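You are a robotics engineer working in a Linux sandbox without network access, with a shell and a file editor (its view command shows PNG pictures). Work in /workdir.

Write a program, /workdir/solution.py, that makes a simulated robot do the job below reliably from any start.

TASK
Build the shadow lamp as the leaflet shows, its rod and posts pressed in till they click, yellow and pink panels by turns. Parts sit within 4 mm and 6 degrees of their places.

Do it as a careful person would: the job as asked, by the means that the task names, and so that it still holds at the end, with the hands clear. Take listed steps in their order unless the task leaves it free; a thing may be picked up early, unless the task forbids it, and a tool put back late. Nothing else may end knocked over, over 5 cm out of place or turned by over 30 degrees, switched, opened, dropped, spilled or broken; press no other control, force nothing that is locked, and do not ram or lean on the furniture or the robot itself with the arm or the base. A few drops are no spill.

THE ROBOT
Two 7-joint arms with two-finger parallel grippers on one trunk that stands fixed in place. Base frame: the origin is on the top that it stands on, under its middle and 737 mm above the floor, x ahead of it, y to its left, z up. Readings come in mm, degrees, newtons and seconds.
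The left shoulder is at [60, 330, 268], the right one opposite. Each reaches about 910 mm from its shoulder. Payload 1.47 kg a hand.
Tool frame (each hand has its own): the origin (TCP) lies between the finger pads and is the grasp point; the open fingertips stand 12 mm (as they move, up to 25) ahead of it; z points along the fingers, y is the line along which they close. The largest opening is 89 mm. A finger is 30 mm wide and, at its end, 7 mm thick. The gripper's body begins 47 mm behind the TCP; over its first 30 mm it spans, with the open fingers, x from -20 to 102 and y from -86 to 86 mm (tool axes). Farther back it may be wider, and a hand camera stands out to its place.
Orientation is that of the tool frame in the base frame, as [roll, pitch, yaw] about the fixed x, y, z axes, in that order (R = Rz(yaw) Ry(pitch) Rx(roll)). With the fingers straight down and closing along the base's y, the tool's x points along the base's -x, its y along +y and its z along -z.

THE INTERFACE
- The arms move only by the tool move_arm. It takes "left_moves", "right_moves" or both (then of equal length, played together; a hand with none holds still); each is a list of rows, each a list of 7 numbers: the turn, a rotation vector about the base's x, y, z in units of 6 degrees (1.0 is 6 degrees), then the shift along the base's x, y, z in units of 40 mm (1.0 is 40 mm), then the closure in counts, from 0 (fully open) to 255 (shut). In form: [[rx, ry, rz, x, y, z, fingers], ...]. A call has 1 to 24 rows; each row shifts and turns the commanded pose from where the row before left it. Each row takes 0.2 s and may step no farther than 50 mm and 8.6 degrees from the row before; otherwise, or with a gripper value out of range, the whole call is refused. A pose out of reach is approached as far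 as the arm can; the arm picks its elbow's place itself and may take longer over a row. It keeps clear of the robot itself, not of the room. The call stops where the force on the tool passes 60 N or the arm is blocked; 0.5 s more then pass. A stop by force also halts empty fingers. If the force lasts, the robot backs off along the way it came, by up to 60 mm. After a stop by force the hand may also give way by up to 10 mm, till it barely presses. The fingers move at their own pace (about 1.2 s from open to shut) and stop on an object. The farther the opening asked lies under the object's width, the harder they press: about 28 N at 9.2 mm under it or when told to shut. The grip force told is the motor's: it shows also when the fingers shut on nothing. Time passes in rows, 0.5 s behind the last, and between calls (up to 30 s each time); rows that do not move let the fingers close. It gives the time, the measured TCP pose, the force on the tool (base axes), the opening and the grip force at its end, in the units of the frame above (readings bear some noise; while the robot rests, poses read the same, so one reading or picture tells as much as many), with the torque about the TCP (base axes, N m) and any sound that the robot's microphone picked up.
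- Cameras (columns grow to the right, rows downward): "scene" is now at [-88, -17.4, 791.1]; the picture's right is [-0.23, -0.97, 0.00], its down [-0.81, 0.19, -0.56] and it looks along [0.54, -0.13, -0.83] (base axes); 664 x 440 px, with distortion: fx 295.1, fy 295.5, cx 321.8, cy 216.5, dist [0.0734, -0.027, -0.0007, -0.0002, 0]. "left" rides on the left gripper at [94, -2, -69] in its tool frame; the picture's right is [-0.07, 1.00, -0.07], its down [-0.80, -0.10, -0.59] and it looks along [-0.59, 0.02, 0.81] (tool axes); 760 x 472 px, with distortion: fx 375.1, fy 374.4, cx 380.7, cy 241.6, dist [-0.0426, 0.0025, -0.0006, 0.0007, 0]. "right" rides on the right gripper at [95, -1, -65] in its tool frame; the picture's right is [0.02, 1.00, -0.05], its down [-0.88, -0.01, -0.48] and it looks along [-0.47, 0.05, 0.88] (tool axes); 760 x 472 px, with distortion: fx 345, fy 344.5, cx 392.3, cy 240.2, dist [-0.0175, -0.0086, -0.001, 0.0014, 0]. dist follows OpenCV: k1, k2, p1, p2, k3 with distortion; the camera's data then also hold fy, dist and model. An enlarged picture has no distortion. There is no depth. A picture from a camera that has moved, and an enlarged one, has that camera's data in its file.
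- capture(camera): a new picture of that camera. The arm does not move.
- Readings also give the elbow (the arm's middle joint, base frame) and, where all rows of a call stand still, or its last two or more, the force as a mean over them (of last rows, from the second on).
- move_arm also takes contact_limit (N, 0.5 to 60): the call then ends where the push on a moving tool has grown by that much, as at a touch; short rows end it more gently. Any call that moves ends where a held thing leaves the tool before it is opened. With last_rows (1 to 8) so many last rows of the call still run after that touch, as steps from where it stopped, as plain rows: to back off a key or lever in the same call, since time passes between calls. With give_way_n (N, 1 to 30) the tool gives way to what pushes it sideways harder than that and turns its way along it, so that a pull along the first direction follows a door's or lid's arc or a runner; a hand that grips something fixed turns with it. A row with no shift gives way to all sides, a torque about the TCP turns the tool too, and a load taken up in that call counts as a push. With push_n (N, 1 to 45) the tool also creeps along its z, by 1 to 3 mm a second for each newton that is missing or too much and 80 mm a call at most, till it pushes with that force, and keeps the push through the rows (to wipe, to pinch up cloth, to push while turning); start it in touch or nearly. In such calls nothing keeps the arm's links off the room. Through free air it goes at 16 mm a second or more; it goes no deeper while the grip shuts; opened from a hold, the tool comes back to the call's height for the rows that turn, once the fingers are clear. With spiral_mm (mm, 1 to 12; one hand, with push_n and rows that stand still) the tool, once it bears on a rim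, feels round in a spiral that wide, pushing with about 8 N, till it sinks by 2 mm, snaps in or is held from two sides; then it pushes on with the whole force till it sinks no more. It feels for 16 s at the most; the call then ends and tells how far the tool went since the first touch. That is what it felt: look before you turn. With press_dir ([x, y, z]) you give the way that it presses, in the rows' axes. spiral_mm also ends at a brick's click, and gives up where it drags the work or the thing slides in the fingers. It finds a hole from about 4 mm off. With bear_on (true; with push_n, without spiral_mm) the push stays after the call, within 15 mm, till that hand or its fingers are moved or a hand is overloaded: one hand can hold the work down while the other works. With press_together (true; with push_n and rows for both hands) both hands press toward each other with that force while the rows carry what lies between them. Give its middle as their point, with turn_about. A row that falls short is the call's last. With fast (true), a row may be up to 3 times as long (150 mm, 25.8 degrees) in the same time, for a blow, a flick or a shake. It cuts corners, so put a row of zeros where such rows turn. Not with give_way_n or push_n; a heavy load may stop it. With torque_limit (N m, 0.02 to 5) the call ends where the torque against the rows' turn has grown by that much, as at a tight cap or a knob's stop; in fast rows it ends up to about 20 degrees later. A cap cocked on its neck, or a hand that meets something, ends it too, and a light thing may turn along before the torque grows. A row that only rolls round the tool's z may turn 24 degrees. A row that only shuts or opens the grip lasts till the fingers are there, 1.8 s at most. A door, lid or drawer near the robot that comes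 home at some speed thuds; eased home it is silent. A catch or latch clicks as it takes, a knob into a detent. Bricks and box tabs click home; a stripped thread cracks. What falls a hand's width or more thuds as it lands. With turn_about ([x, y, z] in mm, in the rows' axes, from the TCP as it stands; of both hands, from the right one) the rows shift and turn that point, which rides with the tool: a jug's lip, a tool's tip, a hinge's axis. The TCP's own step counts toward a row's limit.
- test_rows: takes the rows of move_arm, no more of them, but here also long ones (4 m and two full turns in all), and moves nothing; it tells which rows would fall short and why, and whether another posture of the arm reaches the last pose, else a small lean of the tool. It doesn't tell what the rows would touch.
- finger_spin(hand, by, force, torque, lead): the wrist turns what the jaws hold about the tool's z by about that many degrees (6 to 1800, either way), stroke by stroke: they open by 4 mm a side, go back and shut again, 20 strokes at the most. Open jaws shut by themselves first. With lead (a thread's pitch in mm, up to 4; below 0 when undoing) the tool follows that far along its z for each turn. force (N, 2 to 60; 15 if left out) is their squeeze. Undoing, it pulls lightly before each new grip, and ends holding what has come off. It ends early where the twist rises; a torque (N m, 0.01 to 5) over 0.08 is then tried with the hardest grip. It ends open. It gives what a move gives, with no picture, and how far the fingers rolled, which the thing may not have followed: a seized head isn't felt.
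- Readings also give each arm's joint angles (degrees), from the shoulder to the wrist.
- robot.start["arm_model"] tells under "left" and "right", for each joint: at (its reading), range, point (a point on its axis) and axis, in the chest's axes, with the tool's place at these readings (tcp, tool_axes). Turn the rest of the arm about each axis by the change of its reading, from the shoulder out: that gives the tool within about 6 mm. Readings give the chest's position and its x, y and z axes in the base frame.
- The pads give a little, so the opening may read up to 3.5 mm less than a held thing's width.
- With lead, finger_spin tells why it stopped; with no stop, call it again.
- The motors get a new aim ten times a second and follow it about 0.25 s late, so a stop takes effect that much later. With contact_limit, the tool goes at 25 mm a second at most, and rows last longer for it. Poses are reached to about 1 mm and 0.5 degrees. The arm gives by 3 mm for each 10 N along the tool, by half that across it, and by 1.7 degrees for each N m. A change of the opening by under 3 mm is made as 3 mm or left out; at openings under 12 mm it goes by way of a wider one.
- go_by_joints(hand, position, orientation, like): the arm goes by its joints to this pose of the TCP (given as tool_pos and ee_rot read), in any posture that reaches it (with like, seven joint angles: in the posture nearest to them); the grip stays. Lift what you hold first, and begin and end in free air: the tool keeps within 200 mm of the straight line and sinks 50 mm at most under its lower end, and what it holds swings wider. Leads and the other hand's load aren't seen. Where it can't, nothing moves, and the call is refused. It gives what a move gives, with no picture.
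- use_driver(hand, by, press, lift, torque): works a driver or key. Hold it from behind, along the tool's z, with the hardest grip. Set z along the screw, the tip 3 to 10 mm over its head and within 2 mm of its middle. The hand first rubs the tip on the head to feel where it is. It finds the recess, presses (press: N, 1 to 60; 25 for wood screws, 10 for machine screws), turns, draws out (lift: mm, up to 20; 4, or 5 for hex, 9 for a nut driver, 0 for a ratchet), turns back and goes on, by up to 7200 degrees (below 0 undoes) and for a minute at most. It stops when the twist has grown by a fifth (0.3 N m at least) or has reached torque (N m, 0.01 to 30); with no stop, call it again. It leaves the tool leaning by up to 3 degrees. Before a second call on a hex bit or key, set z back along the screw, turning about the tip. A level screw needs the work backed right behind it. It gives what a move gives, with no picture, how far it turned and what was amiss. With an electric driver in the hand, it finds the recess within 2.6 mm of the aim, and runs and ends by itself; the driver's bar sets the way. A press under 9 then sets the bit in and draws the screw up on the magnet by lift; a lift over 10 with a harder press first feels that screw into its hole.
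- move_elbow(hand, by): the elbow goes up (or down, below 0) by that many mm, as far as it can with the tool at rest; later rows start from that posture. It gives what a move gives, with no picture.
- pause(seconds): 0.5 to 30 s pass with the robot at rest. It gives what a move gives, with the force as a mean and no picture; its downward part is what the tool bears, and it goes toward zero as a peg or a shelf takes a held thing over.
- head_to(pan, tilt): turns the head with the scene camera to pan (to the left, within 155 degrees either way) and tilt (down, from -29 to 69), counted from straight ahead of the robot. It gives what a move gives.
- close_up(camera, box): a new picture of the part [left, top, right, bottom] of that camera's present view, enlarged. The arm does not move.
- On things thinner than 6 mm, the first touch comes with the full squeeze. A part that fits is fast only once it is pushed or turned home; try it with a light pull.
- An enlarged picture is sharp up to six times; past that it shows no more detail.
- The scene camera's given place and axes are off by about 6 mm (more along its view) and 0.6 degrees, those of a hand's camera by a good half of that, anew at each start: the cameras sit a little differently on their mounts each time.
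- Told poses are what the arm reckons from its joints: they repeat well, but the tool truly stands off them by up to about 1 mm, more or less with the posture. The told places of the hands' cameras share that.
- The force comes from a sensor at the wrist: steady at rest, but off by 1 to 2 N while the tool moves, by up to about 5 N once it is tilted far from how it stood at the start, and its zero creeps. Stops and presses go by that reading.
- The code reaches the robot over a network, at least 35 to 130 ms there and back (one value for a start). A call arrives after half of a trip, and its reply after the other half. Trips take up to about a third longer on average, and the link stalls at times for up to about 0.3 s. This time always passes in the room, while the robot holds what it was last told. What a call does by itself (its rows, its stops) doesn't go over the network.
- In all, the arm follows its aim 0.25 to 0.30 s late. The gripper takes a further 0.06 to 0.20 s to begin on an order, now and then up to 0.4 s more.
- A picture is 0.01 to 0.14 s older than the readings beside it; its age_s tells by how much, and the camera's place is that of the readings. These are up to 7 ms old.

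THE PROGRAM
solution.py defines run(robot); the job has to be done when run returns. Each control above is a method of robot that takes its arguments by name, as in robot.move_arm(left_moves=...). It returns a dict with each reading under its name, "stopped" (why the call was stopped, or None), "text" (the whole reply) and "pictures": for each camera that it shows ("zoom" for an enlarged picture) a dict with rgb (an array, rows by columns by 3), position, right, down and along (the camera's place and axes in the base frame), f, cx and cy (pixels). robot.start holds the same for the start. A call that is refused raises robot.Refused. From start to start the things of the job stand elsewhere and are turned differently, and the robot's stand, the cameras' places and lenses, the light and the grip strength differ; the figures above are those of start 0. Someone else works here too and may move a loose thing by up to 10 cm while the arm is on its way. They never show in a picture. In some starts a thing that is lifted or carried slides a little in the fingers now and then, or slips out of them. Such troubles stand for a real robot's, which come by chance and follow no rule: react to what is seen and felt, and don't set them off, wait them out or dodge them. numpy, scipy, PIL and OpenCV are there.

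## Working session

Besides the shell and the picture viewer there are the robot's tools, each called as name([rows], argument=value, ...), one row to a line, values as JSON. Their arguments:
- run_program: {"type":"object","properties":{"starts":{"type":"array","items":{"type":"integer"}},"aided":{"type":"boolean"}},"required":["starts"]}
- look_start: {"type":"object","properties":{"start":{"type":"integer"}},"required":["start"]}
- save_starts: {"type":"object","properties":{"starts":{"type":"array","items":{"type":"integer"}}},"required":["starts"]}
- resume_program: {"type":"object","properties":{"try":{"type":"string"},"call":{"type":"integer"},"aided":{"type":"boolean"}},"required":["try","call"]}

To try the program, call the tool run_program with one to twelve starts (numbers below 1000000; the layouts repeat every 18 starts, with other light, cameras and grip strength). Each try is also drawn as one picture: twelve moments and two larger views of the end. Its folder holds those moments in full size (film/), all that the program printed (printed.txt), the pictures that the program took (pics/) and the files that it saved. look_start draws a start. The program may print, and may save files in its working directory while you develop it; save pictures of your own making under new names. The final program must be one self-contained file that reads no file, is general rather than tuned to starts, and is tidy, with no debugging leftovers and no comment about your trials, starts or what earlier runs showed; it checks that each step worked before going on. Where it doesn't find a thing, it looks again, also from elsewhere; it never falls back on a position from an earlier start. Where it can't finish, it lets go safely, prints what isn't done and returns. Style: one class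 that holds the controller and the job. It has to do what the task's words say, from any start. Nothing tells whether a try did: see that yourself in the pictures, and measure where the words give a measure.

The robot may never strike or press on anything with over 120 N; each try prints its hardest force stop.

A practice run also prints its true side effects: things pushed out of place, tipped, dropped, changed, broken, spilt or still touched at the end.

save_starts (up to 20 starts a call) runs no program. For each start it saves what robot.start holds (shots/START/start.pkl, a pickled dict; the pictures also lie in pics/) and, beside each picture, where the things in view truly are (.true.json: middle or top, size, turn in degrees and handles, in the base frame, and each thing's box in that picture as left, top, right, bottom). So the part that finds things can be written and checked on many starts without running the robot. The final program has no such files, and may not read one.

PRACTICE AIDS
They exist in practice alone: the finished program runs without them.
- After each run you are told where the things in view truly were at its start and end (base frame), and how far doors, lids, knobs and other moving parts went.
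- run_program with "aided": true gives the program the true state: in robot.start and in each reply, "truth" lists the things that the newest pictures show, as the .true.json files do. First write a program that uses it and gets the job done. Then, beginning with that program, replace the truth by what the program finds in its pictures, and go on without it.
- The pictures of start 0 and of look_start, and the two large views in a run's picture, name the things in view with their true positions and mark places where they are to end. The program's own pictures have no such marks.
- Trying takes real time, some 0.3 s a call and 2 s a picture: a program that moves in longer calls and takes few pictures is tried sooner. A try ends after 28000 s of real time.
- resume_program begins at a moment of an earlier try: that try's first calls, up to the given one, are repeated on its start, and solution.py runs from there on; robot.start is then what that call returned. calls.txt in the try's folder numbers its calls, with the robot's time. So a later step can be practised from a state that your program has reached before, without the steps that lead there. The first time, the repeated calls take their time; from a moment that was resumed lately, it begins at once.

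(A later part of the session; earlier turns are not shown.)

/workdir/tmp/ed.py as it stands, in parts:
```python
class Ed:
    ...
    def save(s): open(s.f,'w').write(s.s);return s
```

```bash
cd /workdir && cat src/m_control.py src/n_survey.py
```

```text
# ---------------------------------------------------------------- the controller and the job

HIGH = 350
ARM_ROOM = 105
HOPELESS = 400
OUT_OF_REACH = 'the arm does not reach there'

# How each kind is handled. It is gripped at the height `grip`, `ahead` of the TCP, where it is `width`
# thick, with the fingertips above `floor`. The hand measures it from `look` above that grip, clears its
# top at `clear` and draws off by `leave`. It meets its seat's rim at `entry` above the seat, is in under
# `home`, and is let go at `drop`.
HANDLING = dict(
    rod=Record(grip=107, ahead=13, floor=90, width=5.7, opening=15, look=45, clear=28, leave=45, lean=1.0,
               entry=11.4, home=5, drop=0, symmetry=15, tilts=range(-30, 31, 10), offsets=(0, -6, 6)),
    ring=Record(grip=9, ahead=18, floor=2.5, width=39.5, opening=52, look=70, clear=24, leave=95, lean=1.5,
                entry=108.6, home=60, drop=36, symmetry=15, tilts=range(-40, 41, 10), offsets=(0,)),
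    drum=Record(grip=77, ahead=17, floor=70.5, width=17.3, opening=30, look=70, clear=20, leave=60, lean=0.1,
                entry=14, home=9.5, drop=0, symmetry=15, tilts=range(-20, 21, 10), offsets=(0,)),
    post=Record(grip=131, ahead=10, floor=110, width=9.6, opening=19, look=62, clear=45, leave=62, lean=0.3,
                entry=11.4, home=5, drop=0, symmetry=15, tilts=range(-30, 31, 10), offsets=(0, -6, 6)),
    panel=Record(grip=122, ahead=12, floor=104, width=4, opening=15, look=54, clear=36, leave=66, lean=0.1,
                 entry=13.3, home=4, drop=0, symmetry=180, tilts=range(-35, 36, 5), offsets=(0, -8, 8)),
    roof=Record(grip=41, ahead=15, floor=31, width=21.2, opening=34, look=90, clear=28, leave=80, lean=0.1,
                entry=13.5, home=3, drop=0, symmetry=60, tilts=range(-20, 21, 10), offsets=(0,)))

PARTS = sum(KIT[kind][0] for kind in HANDLING)

# What has fallen over is lifted by its sides and then passed to the other hand.
LIFTING = {name: Record(grip=60, width=width, opening=width + 9, look=90, clear=clear, leave=90, lean=1.0,
                        symmetry=symmetry, rolls=rolls)
           for name, width, clear, symmetry, rolls in [
               ('rod', 5.7, 28, 15, (0,)), ('post', 9.6, 28, 15, (0,)),
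               ('panel', 53.6, 28, 180, (0, -14, 14)), ('panel on edge', 4, 42, 180, (90,))]}


def rule_for(part):
    if not is_lying(part):
        return HANDLING.get(part.kind)
    on_edge = part.kind == 'panel' and abs(part.pose[2, 0]) > abs(part.pose[2, 1])
    return LIFTING['panel on edge' if on_edge else part.kind]


def by_its_sides(part):
    return part.rule in LIFTING.values()


def by_its_faces(part):
    return part.rule in (HANDLING['panel'], LIFTING['panel on edge'])


def gripped(part, pose):
    """A part's pose in the tool frame once the closing pads have centred and squared it."""
    pivot = apply(pose, UP * apply(inverse(pose), UP * 15)[2])
    if by_its_faces(part):
        turn = rotation(swing(pose[:3, 1], pose[:3, 1] * [0, 1, 0]))
    else:
        turn = rotation(swing(pose[:3, 2], pose[:3, 2] * [1, 0, 1]))
    return frame(turn, pivot * [1, 0, 1]) @ shifted(pose, -pivot)


class LampBuilder:
    def __init__(self, robot):
        self.robot, self.reply = robot, robot.start
        chest = np.array(robot.start['chest position'])
        self.shoulder = {hand: chest + robot.start['arm_model'][hand]['point'][0] for hand in HANDS}
        self.closure = {hand: 0 for hand in HANDS}
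        self.camera = {name: make_view(robot.start['pictures'][name]) for name in HANDS + ('scene',)}
        self.correction = {name: np.eye(4) for name in self.camera}
        for hand in HANDS:
            self.camera[hand].pose = inverse(self.pose(hand)) @ self.camera[hand].pose
        self.fixtures = np.vstack([ball_chain(ORIGIN, UP * 800, 65, 30), *map(column, self.shoulder.values())])
        self.leaflet = np.zeros((0, 4))
        self.loose, self.built, self.holders, self.failures, self.feet = [], [], [], [], []
        self.base = self.board = self.shapes = self.size = self.busy = self.giver = self.load = self.attempt = None
        self.clicked, self.surveys = False, 0

    # ------------------------------------------------------------ moving

    def pose(self, hand):
        turn = Rotation.from_euler('xyz', self.reply[hand + '_ee_rot'], degrees=True)
        return frame(turn.as_matrix(), self.reply[hand + '_tool_pos'])

    def force(self, hand):
        return np.array(self.reply[hand + '_force'])

    def width(self, hand):
        return self.reply[hand + '_grip_width']

    def require(self, condition, trouble):
        if not condition:
            raise RuntimeError(trouble)

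    def rows(self, hand, steps):
        return [[*map(float, np.divide(step, [6, 6, 6, 40, 40, 40])), self.closure[hand]] for step in steps]

    def send(self, hand, steps, **limits):
        """Plays steps (turn in degrees, shift in mm); False if something stopped them."""
        rows = self.rows(hand, steps)
        for i in range(0, len(rows), 24):
            self.reply = self.robot.move_arm(**{hand + '_moves': rows[i:i + 24]}, **limits)
            self.clicked |= any(sound in str(self.reply.get('heard')) for sound in ('snap', 'click'))
            if self.reply['stopped']:
                return False
        return True

    def move(self, hand, *goals, step=46, rest=0, **limits):
        path = [self.pose(hand)]
        for goal in goals:
            path += list(sweep(self.shoulder[hand], path[-1], goal, step))
        return self.send(hand, steps_along(path + path[-1:] * rest), **limits)

    def check_reach(self, hand, *goals):
        path = [self.pose(hand)]
        for goal in goals:
            path += list(sweep(self.shoulder[hand], path[-1], goal, 25))
        reply = self.robot.test_rows(**{hand + '_moves': self.rows(hand, steps_along(path))})
        self.require('fall short' not in reply['text'], OUT_OF_REACH)

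    def grip(self, hand, opening):
        self.closure[hand] = int(np.clip(round((89.6 - opening) / 0.351), 0, 255))
        self.send(hand, np.zeros((2, 6)))

    def is_at(self, hand, goal, tolerance=4):
        error = inverse(goal) @ self.pose(hand)
        return max(np.linalg.norm(error[:3, 3]), 2 * np.linalg.norm(turn_vector(error[:3, :3]))) < tolerance

    def swing_to(self, hand, goal, swivel=0):
        """Goes by the joints to a pose high above the work, ending with the elbow up."""
        arm, side = arm_posture(self.shoulder[hand], goal), 1 if hand == 'right' else -1
        lean = np.interp(arm.stretch, [250, 640], [-60, 30])
        like = [side * arm.bearing + swivel, lean, -0.7 * swivel, 90 - lean, -0.5 * swivel,
                arm.bend + 15, -side * arm.spin]
        angles = Rotation.from_matrix(goal[:3, :3]).as_euler('xyz', degrees=True)
        try:
            self.reply = self.robot.go_by_joints(hand=hand, position=goal[:3, 3].tolist(),
                                                 orientation=angles.tolist(), like=list(map(float, like)))
        except self.robot.Refused:
            self.move(hand, *self.leg(hand, self.pose(hand), goal))

    def leg(self, hand, start, goal):
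        return within_reach(self.shoulder[hand], sweep(self.shoulder[hand], start, goal, 36))

    def obstacles(self, skip=None, later=False):
        """Balls that cover what is in the way; a hand that passes a part on is gone later."""
        things = [p for p in self.loose + self.built + self.holders + [self.base] if p and p is not skip]
        hands = [hand_balls(self.pose(self.giver), self.width(self.giver))] if self.giver and not later else []
        return np.vstack([self.fixtures, self.leaflet, *hands] + [balls_at(p.pose, p.shape.balls) for p in things])

    def route(self, hand, goal):
        """Poses that lead up, across at the lowest clear height, and down to the goal."""
        start, balls = self.pose(hand), self.obstacles()
        load = self.load and balls_at(self.load.held, self.load.shape.balls)
        for height in np.arange(min(HIGH, max(start[2, 3], goal[2, 3])), HIGH + 70, 15):
            a, b = at_least(start, height), at_least(goal, height)
            across = within_reach(self.shoulder[hand], [a, *sweep(self.shoulder[hand], a, b, 12)])
            if ((load is None or load_gap(across, load, balls).min() > 22)
                    and hand_gap(across, self.width(hand), balls).min() > 14):
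                break
        legs = [self.leg(hand, p, q) for p, q in ((start, a), (a, b), (b, goal)) if not np.allclose(p, q)]
        return [pose for leg in legs for pose in (*leg, leg[-1], leg[-1])][:-2] + [goal]

    def travel(self, hand, goal):
        if self.busy not in (None, hand):
            self.park(self.busy)
        self.busy, start = hand, self.pose(hand)
        spin = np.ptp(arm_posture(self.shoulder[hand], np.array([start, goal])).spin)
        if (spin > 50 and not self.load) or abs(self.reply[hand + '_joint angles'][2]) > (45 if self.load else 35):
            height = HIGH + 80 * bool(self.load)
            self.move(hand, *self.leg(hand, start, at_least(start, height)))
            self.swing_to(hand, within_reach(self.shoulder[hand], at_least(goal, height)))
        self.require(self.move(hand, *self.route(hand, goal), rest=1), 'the arm was stopped on its way')
        if not self.is_at(hand, goal):
            self.move(hand, goal, rest=1)
        self.require(self.is_at(hand, goal), OUT_OF_REACH)

    def park(self, hand):
        outward = 25 if hand == 'left' else -25
        self.move(hand, *self.leg(hand, self.pose(hand), at_least(self.pose(hand), HIGH + 20)))
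        self.swing_to(hand, frame(tool_turn(outward), self.shoulder[hand] * [1, 1, 0] + polar(270, outward, 400)), 55)
        self.busy = None

    # ------------------------------------------------------------ looking

    def look(self, name, points=None, margin=12, slack=1e-4):
        """A picture from a camera, enlarged to what surrounds the points if there are any."""
        camera, hand = self.camera[name], name if name in HANDS else self.busy or HANDS[0]
        tool = self.pose(hand)
        if points is None:
            picture = self.robot.capture(camera=name)['pictures'][name]
        else:
            around = (np.reshape(points, (-1, 1, 3)) + margin * np.vstack([np.eye(3), -np.eye(3)])).reshape(-1, 3)
            size = np.array(camera.image.shape[1::-1])
            pixels = project(camera, apply(inverse(tool), around) if name == hand else around).clip(0, size)
            half = size / 2 * np.clip((np.ptp(pixels, axis=0) / size).max(), 0.18, 0.9)
            middle = np.clip((pixels.min(0) + pixels.max(0)) / 2, half, size - half)
            box = [int(v) for v in (*(middle - half), *(middle + half))]
            picture = self.robot.close_up(camera=name, box=box)['pictures']['zoom']
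        solids = hand_solids(tool, self.width(hand), 8 if name == hand else None)
        return make_view(picture, self.correction[name], solids, slack)

    def lookouts(self, hand, target):
        """The tool poses from which the hand's camera sees the target, high above the work."""
        turns = tool_turn(*combinations(range(0, 360, 15), range(-15, 50, 10)))
        poses = frame(turns, target - turns @ (self.camera[hand].pose[:3, 3] + [-132, 0, 378]))
        return poses[(reach_margin(self.shoulder[hand], poses) > 15) & (poses[:, 2, 3] > (360 if self.load else 315))]

    def go_and_see(self, hand, target, earlier):
        """Takes a picture of the target from another side than the earlier views did."""
        poses, shoulder = self.lookouts(hand, target), self.shoulder[hand]
        self.require(len(poses), 'there is no place to look from')
        sights = apply(poses, self.camera[hand].pose[:3, 3]) - target
        novelty = np.min([angle_between(sights, view.pose[:3, 3] - target) for view in earlier]
                         + [np.full(len(poses), 40)], axis=0)
        merit = (novelty - 0.6 * np.abs(angle_between(sights, UP) - 22)
                 - 0.03 * np.abs(arm_posture(shoulder, poses).spin) + hand_gap(poses, 89, self.fixtures))
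        self.travel(hand, poses[merit.argmax()])
        return self.look(hand, slack=0.5)

    def nearer_hand(self, target):
        if self.load:
            return self.busy
        return min(HANDS, key=lambda hand: abs(np.linalg.norm((target - self.shoulder[hand])[:2]) - 440))

    def correct_camera(self, name, by, views):
        self.correction[name] = self.correction[name] @ by
        for view in views + [self.camera[name]]:
            view.pose = view.pose @ by

    def calibrate(self, hand, target):
        """Finds how the camera truly sits, by its own fingers and by the base seen from four sides."""
        camera, views, close = self.camera[hand], [], []
        for _ in range(4):
            views.append(self.go_and_see(hand, target + UP * 30, views))
            close.append(self.look(hand, target + UP * 20, 130, 0.5))
        on_tool = [Record(**{**vars(view), 'pose': camera.pose, 'solids': camera.solids, 'slack': 1e-4})
                   for view in views]
        fingers = best(fit(fingers_shape(self.width(hand)), frame(place=guess), on_tool,
                           [0.2, 0.2, 0.2, 5, 5, 6], COARSE_TO_FINE[2:] + [0.25], anchor=camera.pose)
                       for guess in (ORIGIN, [4, 0, 4], [-4, 0, -4], [0, 5, 0], [0, -5, 0]))
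        self.require(fingers.support > 0.5, 'the camera does not see its fingers')
        self.correct_camera(hand, inverse(fingers.pose @ camera.pose) @ camera.pose, views + close)
        base = best(fit(SHAPES['base'], frame(about_z(15 * i), target), [view], [0.01, 0.01, 10, 15, 15, 15],
                        [12] + COARSE_TO_FINE[:7]) for view in close[:2] for i in range(4))
        base = fit(SHAPES['base'], base.pose, close, [0.003, 0.003, 5, 15, 15, 15, 4], COARSE_TO_FINE,
                   pivot=apply(inverse(camera.pose), UP * 8))
        self.require(base.support > 0.55, 'the base was not found')
        self.correct_camera(hand, base.seat, views)
        return base, views

    def find_workplace(self):
        """Finds the board, the base and the kit's size; gives the views that were taken for it."""
        self.camera['scene'] = self.look('scene')
        middle, self.board = find_board(self.camera['scene'])
        overview = self.look('scene', middle + UP * 20, 120)
        nearer = self.nearer_hand(middle)
        bases, views = zip(*[self.calibrate(hand, middle) for hand in sorted(HANDS, key=nearer.__eq__)])
        first, second = (base.pose[:2, 3] for base in bases)
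        self.require(np.linalg.norm(first - second) < 6 and np.linalg.norm(first - middle[:2]) < 35,
                     'the base is not where it was')
        self.size = np.mean([base.size for base in bases])
        self.shapes = {kind: scaled(shape, self.size) for kind, shape in SHAPES.items()}
        self.base = Record(kind='base', shape=self.shapes['base'], pose=bases[-1].pose)
        self.board = shifted(self.board, np.mean([base.pose[:3, 3] for base in bases], axis=0) - middle)
        seen = best(fit(self.base.shape, shifted(self.base.pose, middle - self.base.pose[:3, 3] + polar(8, a)),
                        [overview], [0.3, 0.3, 0.5, 12, 12, 12], COARSE_TO_FINE) for a in range(0, 360, 60))
        self.correct_camera('scene', inverse(seen.pose @ inverse(self.base.pose) @ overview.pose) @ overview.pose, [])
        return views[0] + views[1]

    def views_of(self, target, count=4):
        views = []
        for _ in range(count):
            views.append(self.go_and_see(self.nearer_hand(target), target, views))
        return views

    def find_parts(self, views):
        """Finds the base in the views and, unless a part is in the hand, all that is not in its seat."""
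        x, y = np.meshgrid(np.arange(-430, 430, CELL), np.arange(-240, 240, CELL))
        grid = apply(self.board, np.dstack([x, y, 0 * x]))
        colours = top_view(views, grid + UP * 10)
        if not len(self.leaflet):
            self.find_leaflet(colours)

        def standing(kind):
            return standing_guesses(kind, self.shapes[kind], self.size, views, self.board, grid)

        for base in itertools.islice(self.candidates('base', standing('base'), views), 1):
            self.set_base(base.pose)
        if self.load:
            return
        self.feet += [part.pose[:3, 3] for part in self.loose]
        self.loose, self.holders = [], []
        self.built = [part for part in self.built if part.kind in STICKS + ('ring',)
                      or self.sits(part, views) or self.sits(part, self.close_views(part))]
        for kind in filter(self.missing, KIT):
            guesses = standing(kind)
            if kind == 'ring':
                guesses = leaning_guesses(guesses + white_spots(colours, self.board, grid))
            for part in itertools.islice(self.candidates(kind, guesses, views, kind == 'ring'), self.missing(kind)):
                self.add(part, views)
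        for kind in filter(self.missing, reversed(HANDLING)):
            guesses = [self.base.pose @ seat for name, seats in self.steps() if name.endswith(kind)
                       for seat in self.vacant(seats)]
            if kind in SLENDER:
                known = np.vstack([self.obstacles(), self.leaflet[self.leaflet[:, 2] > 50] + [0, 0, 0, 30]])
                guesses += fallen_guesses(kind, self.shapes[kind], straight_edges(views, self.board, known), views)
            else:
                guesses += leaning_guesses([raised(pose, z) for pose in standing(kind) for z in (0, 20)])
            for part in itertools.islice(self.candidates(kind, guesses, views, True), self.missing(kind) + 2):
                if self.missing(kind) and len(self.lookouts(self.nearer_hand(aim_at(part)), aim_at(part))):
                    self.inspect(part)

    def missing(self, kind):
        return KIT[kind][0] - sum(part.kind == kind for part in self.loose + self.built + self.holders + [self.base])

    def candidates(self, kind, guesses, views, may_lean=False):
        """Yields the parts that the views show at the guesses, the clearest first."""
        shape, parts = self.shapes[kind], []
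        leeway, reaches = ([5, 5, 6, 4, 4, 4], [4, 3, 2]) if may_lean else ([0.1, 0.1, 3, 2, 2, 0.3], [2])
        for pose in guesses:
            part = Record(kind=kind, name=kind, shape=shape, pose=pose)
            if may_lean or self.is_free(part):
                found = fit(shape, pose, nearest_views(views, middle_of(part), 9), leeway, reaches + [1.2, 0.6],
                            self.others(part) if may_lean else (), anchor=frame(pose[:3, :3], middle_of(part)))
                part.pose, part.support = found.pose, found.support
                parts.append(part)
        parts.sort(key=lambda part: -part.support)
        parts = [parts[i] for i in distinct(np.array([part.pose.ravel() for part in parts]), 2, len(parts))]
        while parts := [part for part in parts if self.is_free(part)]:
            for part in parts:
                part.support = own_support(part, views, self.others(part))
            parts.sort(key=lambda part: part.support)
            if parts[-1].support < (0.3 if may_lean else KIT[kind][1]):
                return
            yield parts.pop()

    def add(self, part, views):
        if part.kind == 'panel':
            part.name = 'pink panel' if pinkness(part, views, self.others(part)) > 0.7 else 'yellow panel'
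        part.rule = rule_for(part)
        (self.loose if part.rule else self.holders).append(part)

    def close_views(self, part):
        hand, views = self.nearer_hand(aim_at(part)), []
        for _ in range(3):
            self.go_and_see(hand, aim_at(part), views)
            views.append(self.look(hand, apply(part.pose, part.shape.edges[:, :3]), 25, 0.5))
        return views

    def inspect(self, part):
        """Looks closely at what seems to be a stray part: whether it is one, and which end is its foot."""
        middle, views = middle_of(part), self.close_views(part)
        others = self.others(part) + self.holders + [self.base]
        poses = [part.pose] + [end_for_end(part)] * (part.kind in STICKS)
        fits = [refit(part.shape, pose @ frame(place=UP * z), views, [3, 3, 5, 3, 3, 4], others,
                      frame(pose[:3, :3], middle)) for pose in poses for z in (0, -5, 5, -13, 13)]
        found = best(fits)
        part.pose = found.pose
        if part.kind == 'rod':
            part.pose = right_way_round(part, self.shapes['rod_ends'], views, others)
        if part.kind == 'panel':
            turned = end_for_end(part)
            vacated = [foot for foot in self.feet
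                       if all(np.linalg.norm(foot - other.pose[:3, 3]) > 8 for other in self.loose)]
            part.pose = min(part.pose, turned, key=lambda pose: 150 * pose[2, 2] * -abs(pose[2, 2]) + min(
                [np.linalg.norm((foot - pose[:3, 3])[:2]) for foot in vacated], default=0))
        if found.support > 0.5 and (part.kind not in SLENDER or is_tinted(part.shape, part.pose, views)):
            self.add(part, views)

    def in_seat(self, part, seat):
        offset = inverse(self.base.pose @ seat) @ part.pose
        turned = wrap(bearing(offset[:3, 0]), HANDLING[part.kind].symmetry)
        return (np.abs(offset[:3, 3]).max() < (6 if part.kind in STICKS else 4.5) and abs(turned) < 8
                and angle_between(offset[:3, 2], UP) < 6)

    def sits(self, part, views):
        """Whether the views show a part in its seat, as far as they show that place at all."""
        seat, others = self.base.pose @ part.seat, self.others(part) + [self.base]
        views = nearest_views(views, seat[:3, 3], 6)
        fits = [refit(part.shape, raised(seat, z), views, [2, 2, 1, 0.5, 0.5, 2], others) for z in (0, 10)]
        found = likeliest(part.shape, fits, views, others)
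        part.pose = found.pose
        return found.count < 40 or (found.support > 0.35 and self.in_seat(part, part.seat))

    def find_leaflet(self, colours):
        """The leaflet leans away from that long side of the board beyond which there is print."""
        ink = np.abs(np.diff(cv2.blur(colours, (5, 5))[:, 150:-150], axis=1))
        side = 1 if ink[-30:].mean() > ink[:30].mean() else -1
        x, z = combinations(range(-300, 301, 20), range(0, 261, 20))
        y = side * (BOARD[1] + 5 + 0.5 * z)
        self.leaflet = balls_at(self.board, np.c_[x, y, z, np.full(len(x), 18)])

    def is_free(self, part):
        """Whether a supposed part stands clear of those that are already found."""
        known = self.others(part) if part.kind in HANDLING else self.holders + [self.base]
        return part.kind == 'base' or not any(overlap(part, other) for other in known)

    def others(self, part):
        return [other for other in self.loose + self.built if other is not part]

    def set_base(self, pose):
        """Takes a new pose of the base, with its corners counted as before; what is built goes along."""
        turned = bearing(pose[:3, 0]) - bearing(self.base.pose[:3, 0])
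        self.base.pose = pose @ frame(about_z(wrap(turned, 60) - turned))
        for part in self.built:
            part.pose = self.base.pose @ part.seat
```

```bash
cd /workdir && awk '$2>190 && $2<400' runs/036_start86/calls.txt | tr '\n' ';' ; echo; ls runs/036_start86/pics | grep png | tr '\n' ' '; cat runs/036_start86/pics/$(ls runs/036_start86/pics | grep json | sed -n 30p)
```

```text
136 190.5 s move_arm;137 194.7 s move_arm;138 194.8 s capture;139 194.8 s close_up;140 194.9 s close_up;141 195.2 s close_up;142 196.2 s test_rows;143 197.3 s move_arm;144 198.5 s move_arm;145 199.5 s move_arm;146 200.5 s move_arm;147 201.5 s move_arm;148 202.5 s move_arm;149 207.9 s move_arm;150 209.1 s move_arm;151 210.5 s move_arm;152 211.7 s move_arm;153 211.8 s close_up;154 211.9 s close_up;155 213.8 s move_arm;156 217.0 s move_arm;157 217.0 s close_up;158 217.2 s test_rows;159 218.0 s move_arm;160 219.6 s move_arm;161 220.9 s move_arm;162 221.9 s move_arm;163 222.9 s move_arm;164 223.9 s move_arm;165 224.9 s move_arm;166 225.9 s move_arm;167 227.3 s move_arm;168 228.5 s move_arm;169 230.0 s move_arm;170 231.2 s move_arm;171 233.1 s move_arm;172 237.7 s move_arm;173 237.8 s capture;174 238.6 s move_arm;175 241.5 s go_by_joints;176 242.7 s move_arm;177 242.8 s capture;178 243.6 s move_arm;179 246.6 s go_by_joints;180 248.4 s move_arm;181 248.5 s capture;182 253.9 s move_arm;183 254.0 s capture;184 254.8 s move_arm;185 257.6 s go_by_joints;186 258.8 s move_arm;187 258.8 s capture;188 259.6 s move_arm;189 262.5 s go_by_joints;190 263.7 s move_arm;191 263.8 s capture;192 264.6 s move_arm;193 269.7 s go_by_joints;194 270.9 s move_arm;195 270.9 s capture;196 271.7 s move_arm;197 275.8 s go_by_joints;198 277.0 s move_arm;199 277.1 s capture;200 277.9 s move_arm;201 280.7 s go_by_joints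;202 285.5 s move_arm;203 285.6 s capture;204 286.4 s move_arm;205 289.4 s go_by_joints;206 290.6 s move_arm;207 290.7 s capture;208 291.5 s move_arm;209 296.5 s go_by_joints;210 297.7 s move_arm;211 297.8 s capture;212 298.6 s move_arm;213 302.3 s go_by_joints;214 303.6 s move_arm;215 303.6 s capture;216 318.4 s move_arm;217 323.1 s move_arm;218 323.1 s close_up;219 323.3 s test_rows;220 324.1 s move_arm;221 325.7 s move_arm;222 326.7 s move_arm;223 327.7 s move_arm;224 329.1 s move_arm;225 330.9 s move_arm;226 332.4 s move_arm;227 333.6 s move_arm;228 338.9 s move_arm;229 338.9 s capture;230 339.0 s close_up;231 339.1 s close_up;232 339.3 s close_up;233 340.6 s test_rows;234 341.5 s move_arm;235 342.8 s move_arm;236 343.8 s move_arm;237 344.8 s move_arm;238 345.8 s move_arm;239 346.8 s move_arm;240 347.8 s move_arm;241 349.8 s move_arm;242 351.2 s move_arm;243 352.2 s move_arm;244 352.3 s close_up;245 352.4 s close_up;246 354.1 s move_arm;247 357.0 s move_arm;248 357.0 s close_up;249 357.2 s test_rows;250 358.0 s move_arm;251 359.0 s move_arm;252 361.4 s move_arm;253 362.4 s move_arm;254 363.4 s move_arm;255 364.8 s move_arm;256 366.0 s move_arm;257 371.2 s move_arm;258 371.3 s capture;259 371.4 s close_up;260 371.5 s close_up;261 371.7 s close_up;262 372.8 s test_rows;263 373.8 s move_arm;264 375.0 s move_arm;265 376.0 s move_arm;266 377.0 s move_arm;267 378.0 s move_arm;268 380.0 s move_arm;269 380.8 s move_arm;270 381.6 s move_arm;271 382.4 s move_arm;272 383.8 s move_arm;273 385.2 s move_arm;274 386.2 s move_arm;275 386.3 s close_up;276 386.4 s close_up;277 388.0 s move_arm;278 388.8 s move_arm;279 389.8 s move_arm;280 390.8 s move_arm;281 391.8 s move_arm;282 392.8 s move_arm;283 393.8 s move_arm;284 394.6 s move_arm;285 395.4 s move_arm;286 396.2 s move_arm;287 397.0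 s move_arm;288 397.8 s move_arm;289 398.6 s move_arm;
000_left.png 000_right.png 000_scene.png 007_scene.png 008_zoom.png 010_right.png 012_zoom.png 014_right.png 015_zoom.png 020_right.png 021_zoom.png 026_right.png 027_zoom.png 032_left.png 033_zoom.png 038_left.png 039_zoom.png 045_left.png 046_zoom.png 051_left.png 052_zoom.png 057_left.png 062_left.png 067_left.png 071_left.png 076_left.png 081_left.png 084_left.png 089_left.png 095_zoom.png 112_left.png 114_zoom.png 115_zoom.png 116_zoom.png 132_zoom.png 133_zoom.png 151_zoom.png 164_left.png 165_zoom.png 166_zoom.png 167_zoom.png 180_zoom.png 181_zoom.png 184_zoom.png 202_left.png 206_left.png 211_left.png 213_left.png 218_left.png 222_left.png 226_left.png 231_left.png 235_right.png 240_right.png 244_right.png 249_right.png 253_zoom.png 265_right.png 266_zoom.png 267_zoom.png 268_zoom.png 280_zoom.png 281_zoom.png 285_zoom.png 295_right.png 296_zoom.png 297_zoom.png 298_zoom.png 313_zoom.png 314_zoom.png 333_zoom.png 344_right.png 345_zoom.png 346_zoom.png 347_zoom.png 363_zoom.png 364_zoom.png 367_zoom.png 378_right.png 379_zoom.png 380_zoom.png 381_zoom.png 397_zoom.png 398_zoom.png 416_zoom.png 427_right.png 428_zoom.png 429_zoom.png 430_zoom.png 444_zoom.png 445_zoom.png 463_zoom.png 473_right.png 474_zoom.png 475_zoom.png 476_zoom.png 488_zoom.png 489_zoom.png 504_zoom.png 515_right.png 516_zoom.png 517_zoom.png 518_zoom.png 531_zoom.png 532_zoom.png 547_zoom.png 558_right.png 559_zoom.png 560_zoom.png 561_zoom.png 571_zoom.png 572_zoom.png 579_zoom.png 591_left.png 592_zoom.png 593_zoom.png 594_zoom.png 605_zoom.png 606_zoom.png 611_zoom.png 622_left.png 623_zoom.png 624_zoom.png 625_zoom.png 638_zoom.png 639_zoom.png 644_zoom.png 655_left.png 656_zoom.png 657_zoom.png 658_zoom.png 670_zoom.png 671_zoom.png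 674_zoom.png 687_left.png 688_zoom.png 689_zoom.png 690_zoom.png 704_zoom.png 705_zoom.png 708_zoom.png 718_left.png 719_zoom.png 720_zoom.png 721_zoom.png 735_zoom.png 736_zoom.png 741_zoom.png 751_left.png 752_zoom.png 753_zoom.png 754_zoom.png 766_zoom.png 767_zoom.png 773_right.png 777_right.png 781_right.png 783_right.png {"position": [337.4, -208.8, 242.1], "right": [-0.991, -0.1341, -0.0052], "down": [-0.1204, 0.8717, 0.475], "along": [-0.0592, 0.4713, -0.88], "f": 1036.9, "cx": 379.3, "cy": 204.3, "age_s": 0.102}
```

```bash
cd /workdir && python3 -c "
from PIL import Image
def sheet(d,names,out):
    ims=[Image.open(f'{d}/pics/{n}.png').convert('RGB').resize((640,398)) for n in names]
    W=Image.new('RGB',(1280,398*((len(ims)+1)//2)))
    for i,m in enumerate(ims): W.paste(m,((i%2)*640,(i//2)*398))
    W.save(out)
sheet('runs/036_start86',['184_zoom','202_left','218_left','253_zoom'],'tmp/s86.png')
sheet('runs/037_start95',['821_zoom','826_left','875_zoom','880_zoom','885_zoom','889_zoom','904_left','869_right'],'tmp/s95.png')
"; ls runs/037_start95/pics | grep png | tr '\n' ' ' | tail -c 1500
```

```text
oom.png 308_zoom.png 317_right.png 318_zoom.png 319_zoom.png 320_zoom.png 337_zoom.png 338_zoom.png 357_zoom.png 368_right.png 369_zoom.png 370_zoom.png 371_zoom.png 388_zoom.png 389_zoom.png 413_zoom.png 424_left.png 425_zoom.png 426_zoom.png 427_zoom.png 440_zoom.png 441_zoom.png 458_zoom.png 469_left.png 470_zoom.png 471_zoom.png 472_zoom.png 485_zoom.png 486_zoom.png 504_zoom.png 516_left.png 517_zoom.png 518_zoom.png 519_zoom.png 530_zoom.png 531_zoom.png 534_zoom.png 551_left.png 555_left.png 559_left.png 564_left.png 566_left.png 570_left.png 574_left.png 578_left.png 582_right.png 587_right.png 591_right.png 595_right.png 600_left.png 601_zoom.png 605_left.png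 606_zoom.png 610_left.png 611_zoom.png 616_zoom.png 629_left.png 630_zoom.png 631_zoom.png 632_zoom.png 645_zoom.png 646_zoom.png 650_zoom.png 661_left.png 669_left.png 671_left.png 675_left.png 679_left.png 683_left.png 692_left.png 694_left.png 698_left.png 701_left.png 705_left.png 713_left.png 715_left.png 718_left.png 722_left.png 734_zoom.png 745_left.png 755_left.png 757_left.png 760_left.png 762_left.png 766_left.png 778_left.png 782_left.png 785_left.png 788_left.png 791_left.png 801_left.png 804_left.png 807_left.png 810_left.png 821_zoom.png 826_left.png 830_left.png 835_left.png 839_left.png 841_left.png 845_left.png 849_left.png 853_left.png 857_right.png 861_right.png 865_right.png 869_right.png 874_left.png 875_zoom.png 879_left.png 880_zoom.png 884_left.png 885_zoom.png 889_zoom.png 904_left.png 
```

View /workdir/tmp/s86.png

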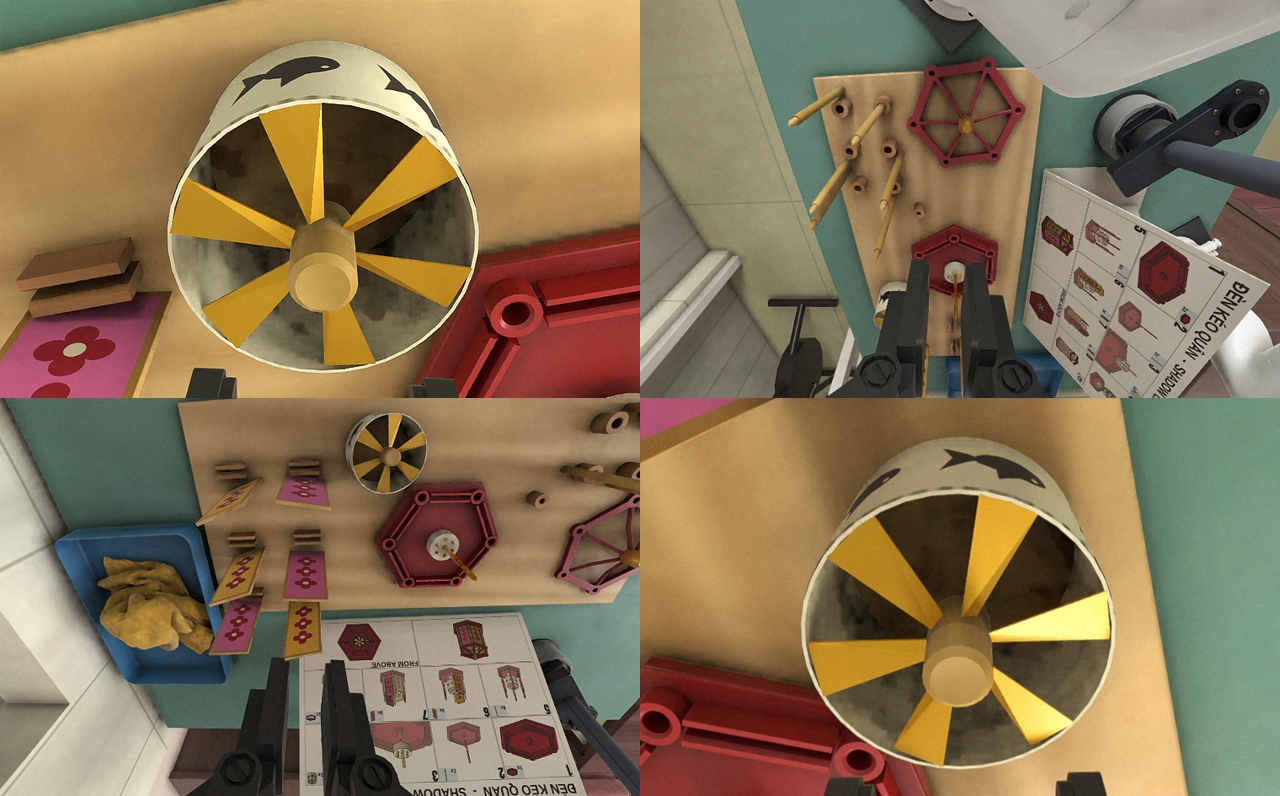

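View /workdir/tmp/s95.png

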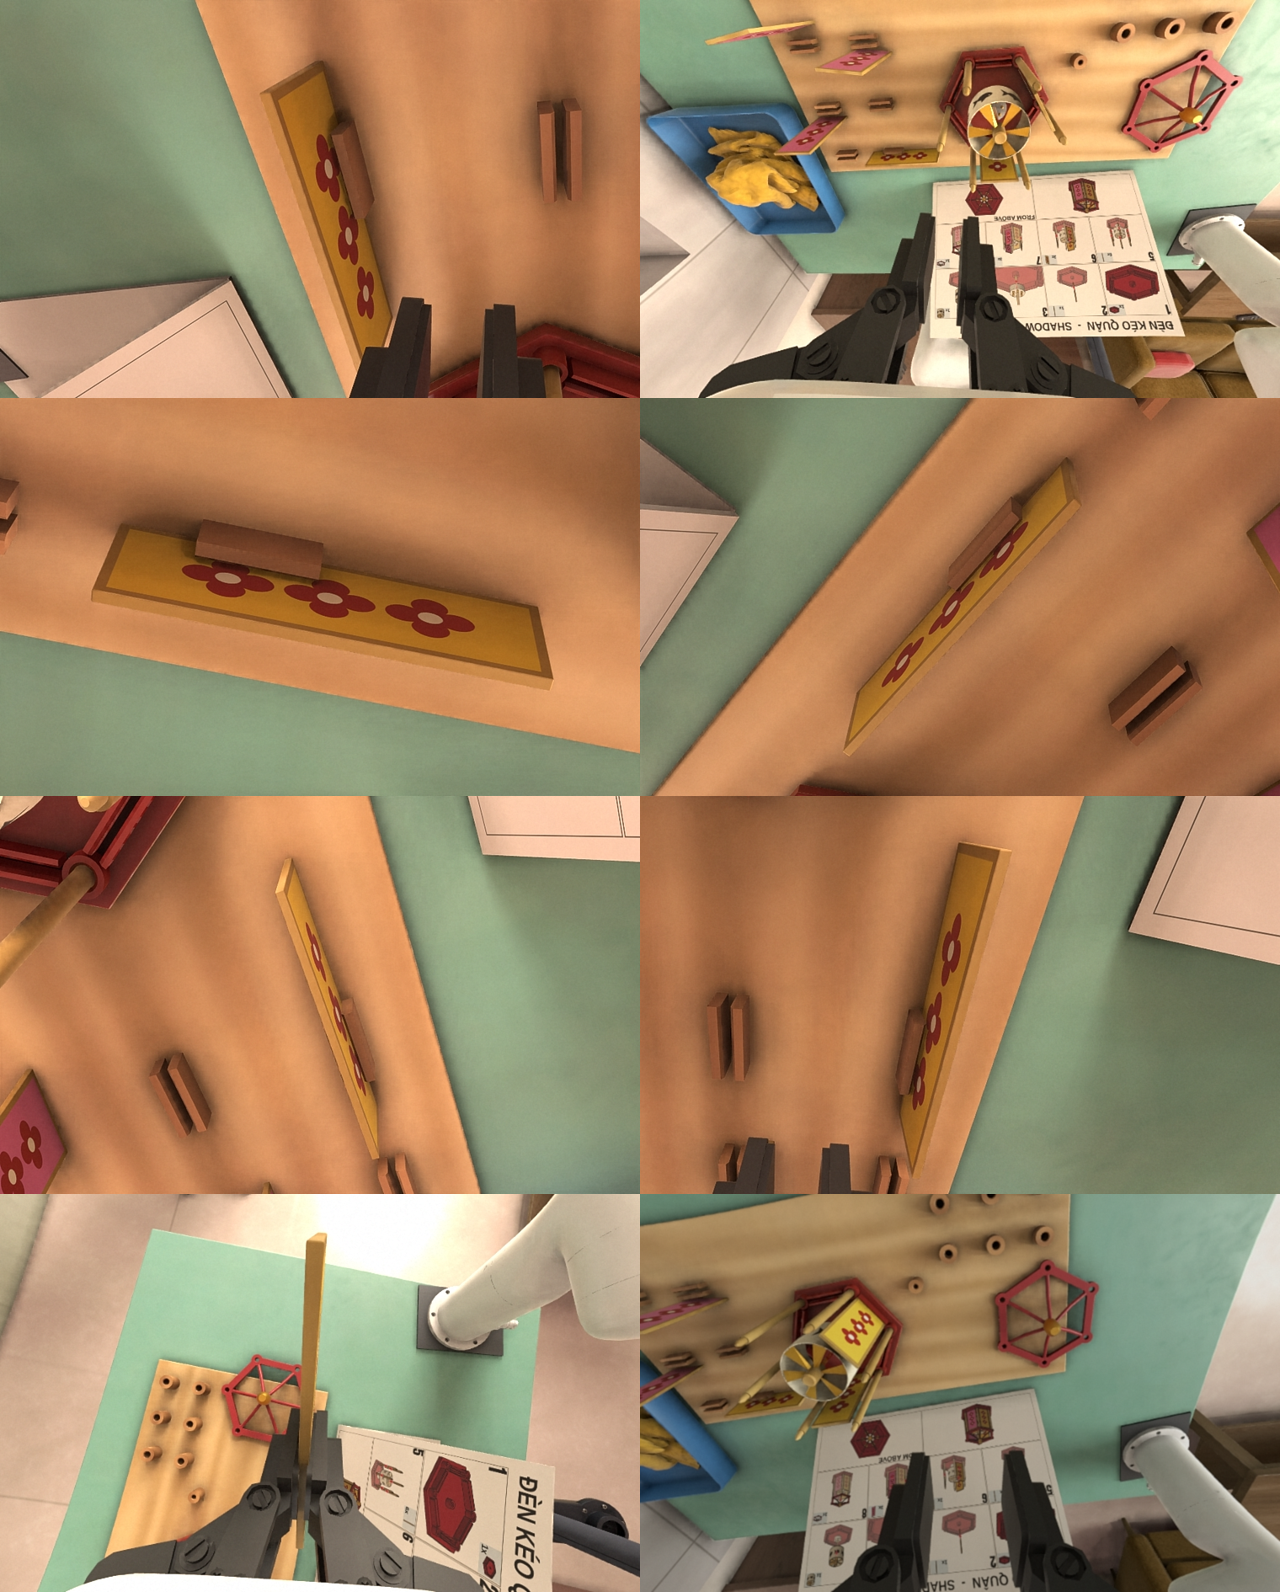

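```bash
cd /workdir && ls -t tmp | head -60 && cat tmp/mk.sh && cat src/d_robot.py && ls src/../bak && ls runs/035_start41 | head -30
```

```text
s95.png
s86.png
all.py
t38.py
a.png
t37.py
rodends.pkl
t36.py
dev.py
o1.txt
o0.txt
t35.py
o2.txt
t34.py
brief.py
chaos.py
t33.py
layouts.pkl
t32.py
t31.py
t30.py
hook_tip.py
t22.py
sc_start5_survey195.pkl
o1
sc_start8_survey306.pkl
sc_start9_survey303.pkl
sc_start11_survey188.pkl
t10.py
t21.py
t20.py
sheet.py
t19.py
t18.py
t17.py
t13.py
mk.sh
lib.py
t16.py
t15.py
stat.py
t12.py
t14.py
m2.png
m1.png
m0.png
t11.py
ed.py
t9.py
slid.py
crop.py
pics.py
meas5.py
t8.py
t7.py
t6.py
t5.py
cal.py
dev_collect.py
t4.py
#!/bin/bash
# mk.sh            -> dev build ; mk.sh final ; mk.sh RUNDIR CALL -> resume build
cd /workdir
cat src/[a-y]_*.py > solution.py
if [ "$1" != final ]; then cat tmp/dev.py >> solution.py; fi
if [ -n "$2" ]; then python -c "
import base64;print('_CALL=${3:-$2};_REC=${3:-0};_STATE=',base64.b85encode(open('runs/$1/state$2.pkl','rb').read()))" >> solution.py; fi
python -m py_compile solution.py && echo built
# ---------------------------------------------------------------- the robot's build

def arm_posture(shoulder, poses):
    """How an arm with its elbow up holds these tool poses."""
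    x, z = poses[..., :3, 0], poses[..., :3, 2]
    flange = poses[..., :3, 3] - 247 * z - shoulder
    forearm = unit(unit(flange * [1, 1, 0]) - 0.3 * UP)
    crank = unit(forearm - (forearm * z).sum(-1, keepdims=True) * z)
    wrist = flange - 76 * crank
    spin = np.arctan2((np.cross(x, crank) * z).sum(-1), (crank * x).sum(-1))
    return Record(stretch=np.linalg.norm(wrist, axis=-1), spin=np.degrees(spin), bearing=bearing(flange),
                  radius=(wrist * unit(flange * [1, 1, 0])).sum(-1), height=wrist[..., 2],
                  bend=angle_between(forearm, z))


def upper_arm(shoulder, poses):
    """Points within the upper arm, which bulges to its right, as it stands for each tool pose."""
    arm = arm_posture(shoulder, poses)
    cosine = (arm.stretch ** 2 + 298 ** 2 - 351 ** 2) / (2 * 298 * arm.stretch)
    lean = np.degrees(np.arctan2(arm.radius, arm.height) - np.arccos(cosine.clip(-1, 1))) - 10
    link = frame(about_z(arm.bearing) @ rotation(np.multiply.outer(lean, [0, 1.0, 0])), shoulder)
    return apply(link, [[0, -85, 100], [0, -85, 140], [0, -85, 180], [20, 0, 220], [45, 0, 270]])


def reach_margin(shoulder, poses):
    """How far tool poses lie inside the arm's range; below zero they are outside."""
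    arm = arm_posture(shoulder, poses)
    return np.min([640 - arm.stretch, arm.stretch - 190, arm.radius - 110,
                   2 * (155 - np.abs(arm.spin)), 2 * (arm.bend - 15), 2 * (135 - arm.bend)], axis=0)


def sweep(shoulder, start, goal, step):
    """Poses from start to goal, turning the way round that the last joint allows."""
    swings = [swing(-UP, pose[:3, 2]) for pose in (start, goal)]
    yaws = [bearing(rotation(-s) @ pose[:3, 0]) for s, pose in zip(swings, (start, goal))]
    shift = goal[:3, 3] - start[:3, 3]
    short = wrap(yaws[1] - yaws[0])
    for turn in (short, short - np.copysign(360, short)):
        angle = abs(turn) + np.linalg.norm(swings[1] - swings[0])
        n = int(max(np.linalg.norm(shift) / step, angle / 8.2)) + 1
        t = np.arange(1, n + 1)[:, None] / n
        turns = rotation(swings[0] + t * (swings[1] - swings[0])) @ tool_turn(yaws[0] + t[:, 0] * turn)
        poses = frame(turns, start[:3, 3] + t * shift)
        spins = arm_posture(shoulder, np.vstack([start[None], poses])).spin
        if abs(short) < 20 or np.abs(np.diff(spins)).max() < 180:
            break
    return poses


def steps_along(poses):
    poses = np.array(poses)
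    turns = turn_vector(poses[1:, :3, :3] @ np.swapaxes(poses[:-1, :3, :3], 1, 2))
    return np.c_[turns, np.diff(poses[:, :3, 3], axis=0)]


def within_reach(shoulder, poses):
    """The poses, each drawn toward the shoulder or pushed from it as far as the arm needs."""
    poses = np.array(poses)
    for _ in range(80):
        arm = arm_posture(shoulder, poses)
        way = 1.0 * ((arm.stretch < 200) | (arm.radius < 115)) - (arm.stretch > 641)
        if not way.any():
            break
        poses[..., :3, 3] += 3 * way[..., None] * about_z(arm.bearing)[..., 0]
    return poses


def drawn_back(opening):
    """How far the fingertips stand behind the place that they have when shut."""
    return np.interp(opening, [45, 58, 75, 89], [0, 1.9, 6, 11.6])


def hand_boxes(opening):
    """The hand as boxes in its tool frame, fingers first: rows of middle and half size."""
    w, back = opening / 2, drawn_back(opening)
    finger = [(15, w, w + 7, -19, FINGERTIP), (9.5, w + 7, w + 14, -19, 13), (10, w, w + 21, -19, -3),
              (15, w, w + 33, -36, -19), (15, w, 55 + 0.85 * w, -50, -36)]
    spans = [(-x, x, *sorted([side * y0, side * y1]), z0 - back, z1 - back)
             for x, y0, y1, z0, z1 in finger for side in (-1, 1)]
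    spans += [(-24, 24, -55 - 0.7 * w, 55 + 0.7 * w, -77, -47), (-33, 33, -55, 55, -120, -77),
              (-40, 40, -55, 55, -160, -120), (-60, 0, -32, 32, -128, -83), (-55, 55, -55, 55, -340, -160),
              (66, 116, -23, 23, -112, -57), (0, 90, -20, 20, -130, -66)]
    spans = np.reshape(spans, (-1, 3, 2))
    return np.hstack([spans.mean(2), np.diff(spans)[..., 0] / 2])


def hand_solids(tool, opening, count):
    return solids_at(tool, np.array([block(b[:3], b[3:]) for b in hand_boxes(opening)[:count]]))


def hand_balls(tool, opening):
    return balls_at(tool, merged(*[slab(b[:3], b[3:], step=max(7, b[3:].min())) for b in hand_boxes(opening)]).balls)


def hand_bottom(poses, opening):
    """The lowest point of each of the hand's boxes, at each pose."""
    boxes = hand_boxes(opening)
    return apply(poses, boxes[:, :3])[..., 2] - np.abs(poses[:, 2, :3]) @ boxes[:, 3:].T


def hand_gap(poses, opening, balls):
    """The least distance, up to 40 mm, between the hand at each pose and the balls."""
    local = np.float32(apply(inverse(poses), balls[:, :3]))
    radii = np.broadcast_to(np.float32(balls[:, 3]), local.shape[:2])
    near = (np.abs(local - np.float32([28, 0, -158])) < np.float32([128, 135, 222]) + radii[..., None]).all(2)
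    gaps = np.full(near.shape, 40, np.float32)
    points, least = local[near], np.inf
    for box in np.float32(hand_boxes(opening)):
        least = np.minimum(least, ((np.abs(points - box[:3]) - box[3:]).clip(0) ** 2).sum(1))
    gaps[near] = np.sqrt(least) - radii[near]
    return gaps.min(1, initial=40)


def load_gap(poses, load, balls):
    """The least distance, up to 40 mm, between balls that ride at each pose and the fixed balls."""
    distances, nearest = cKDTree(balls[:, :3]).query(apply(poses, load[:, :3]))
    return (distances - balls[nearest, 3] - load[:, 3]).min(1).clip(None, 40)


def balls_at(pose, balls):
    return np.c_[apply(pose, balls[:, :3]), balls[:, 3]]


def ball_chain(a, b, radius, n):
    return np.c_[segment(a, b, n)[:, :3], np.full(n, radius)]


def column(shoulder):
    """Balls that cover an arm's column and, as it stands when parked, its shoulder joint."""
    axle = polar(95, 90 - np.copysign(25, shoulder[1]))
    return np.vstack([ball_chain(shoulder * [1, 1, 0], shoulder + UP * 60, 76, 16),
                      ball_chain(shoulder - axle, shoulder + axle, 76, 8)])


solution_033.py
src_012
src_018
src_019
src_023
src_025
src_029
src_032
src_035
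src_036
calls.txt
film
film.png
log.pkl
log.txt
marks.pkl
pics
printed.txt
solution.py
state120.pkl
state139.pkl
state187.pkl
state217.pkl
state231.pkl
state273.pkl
state305.pkl
state352.pkl
state402.pkl
state457.pkl
state508.pkl
state561.pkl
state612.pkl
state641.pkl
state672.pkl
state705.pkl
state722.pkl
state74.pkl
state783.pkl
state818.pkl
state850.pkl
```

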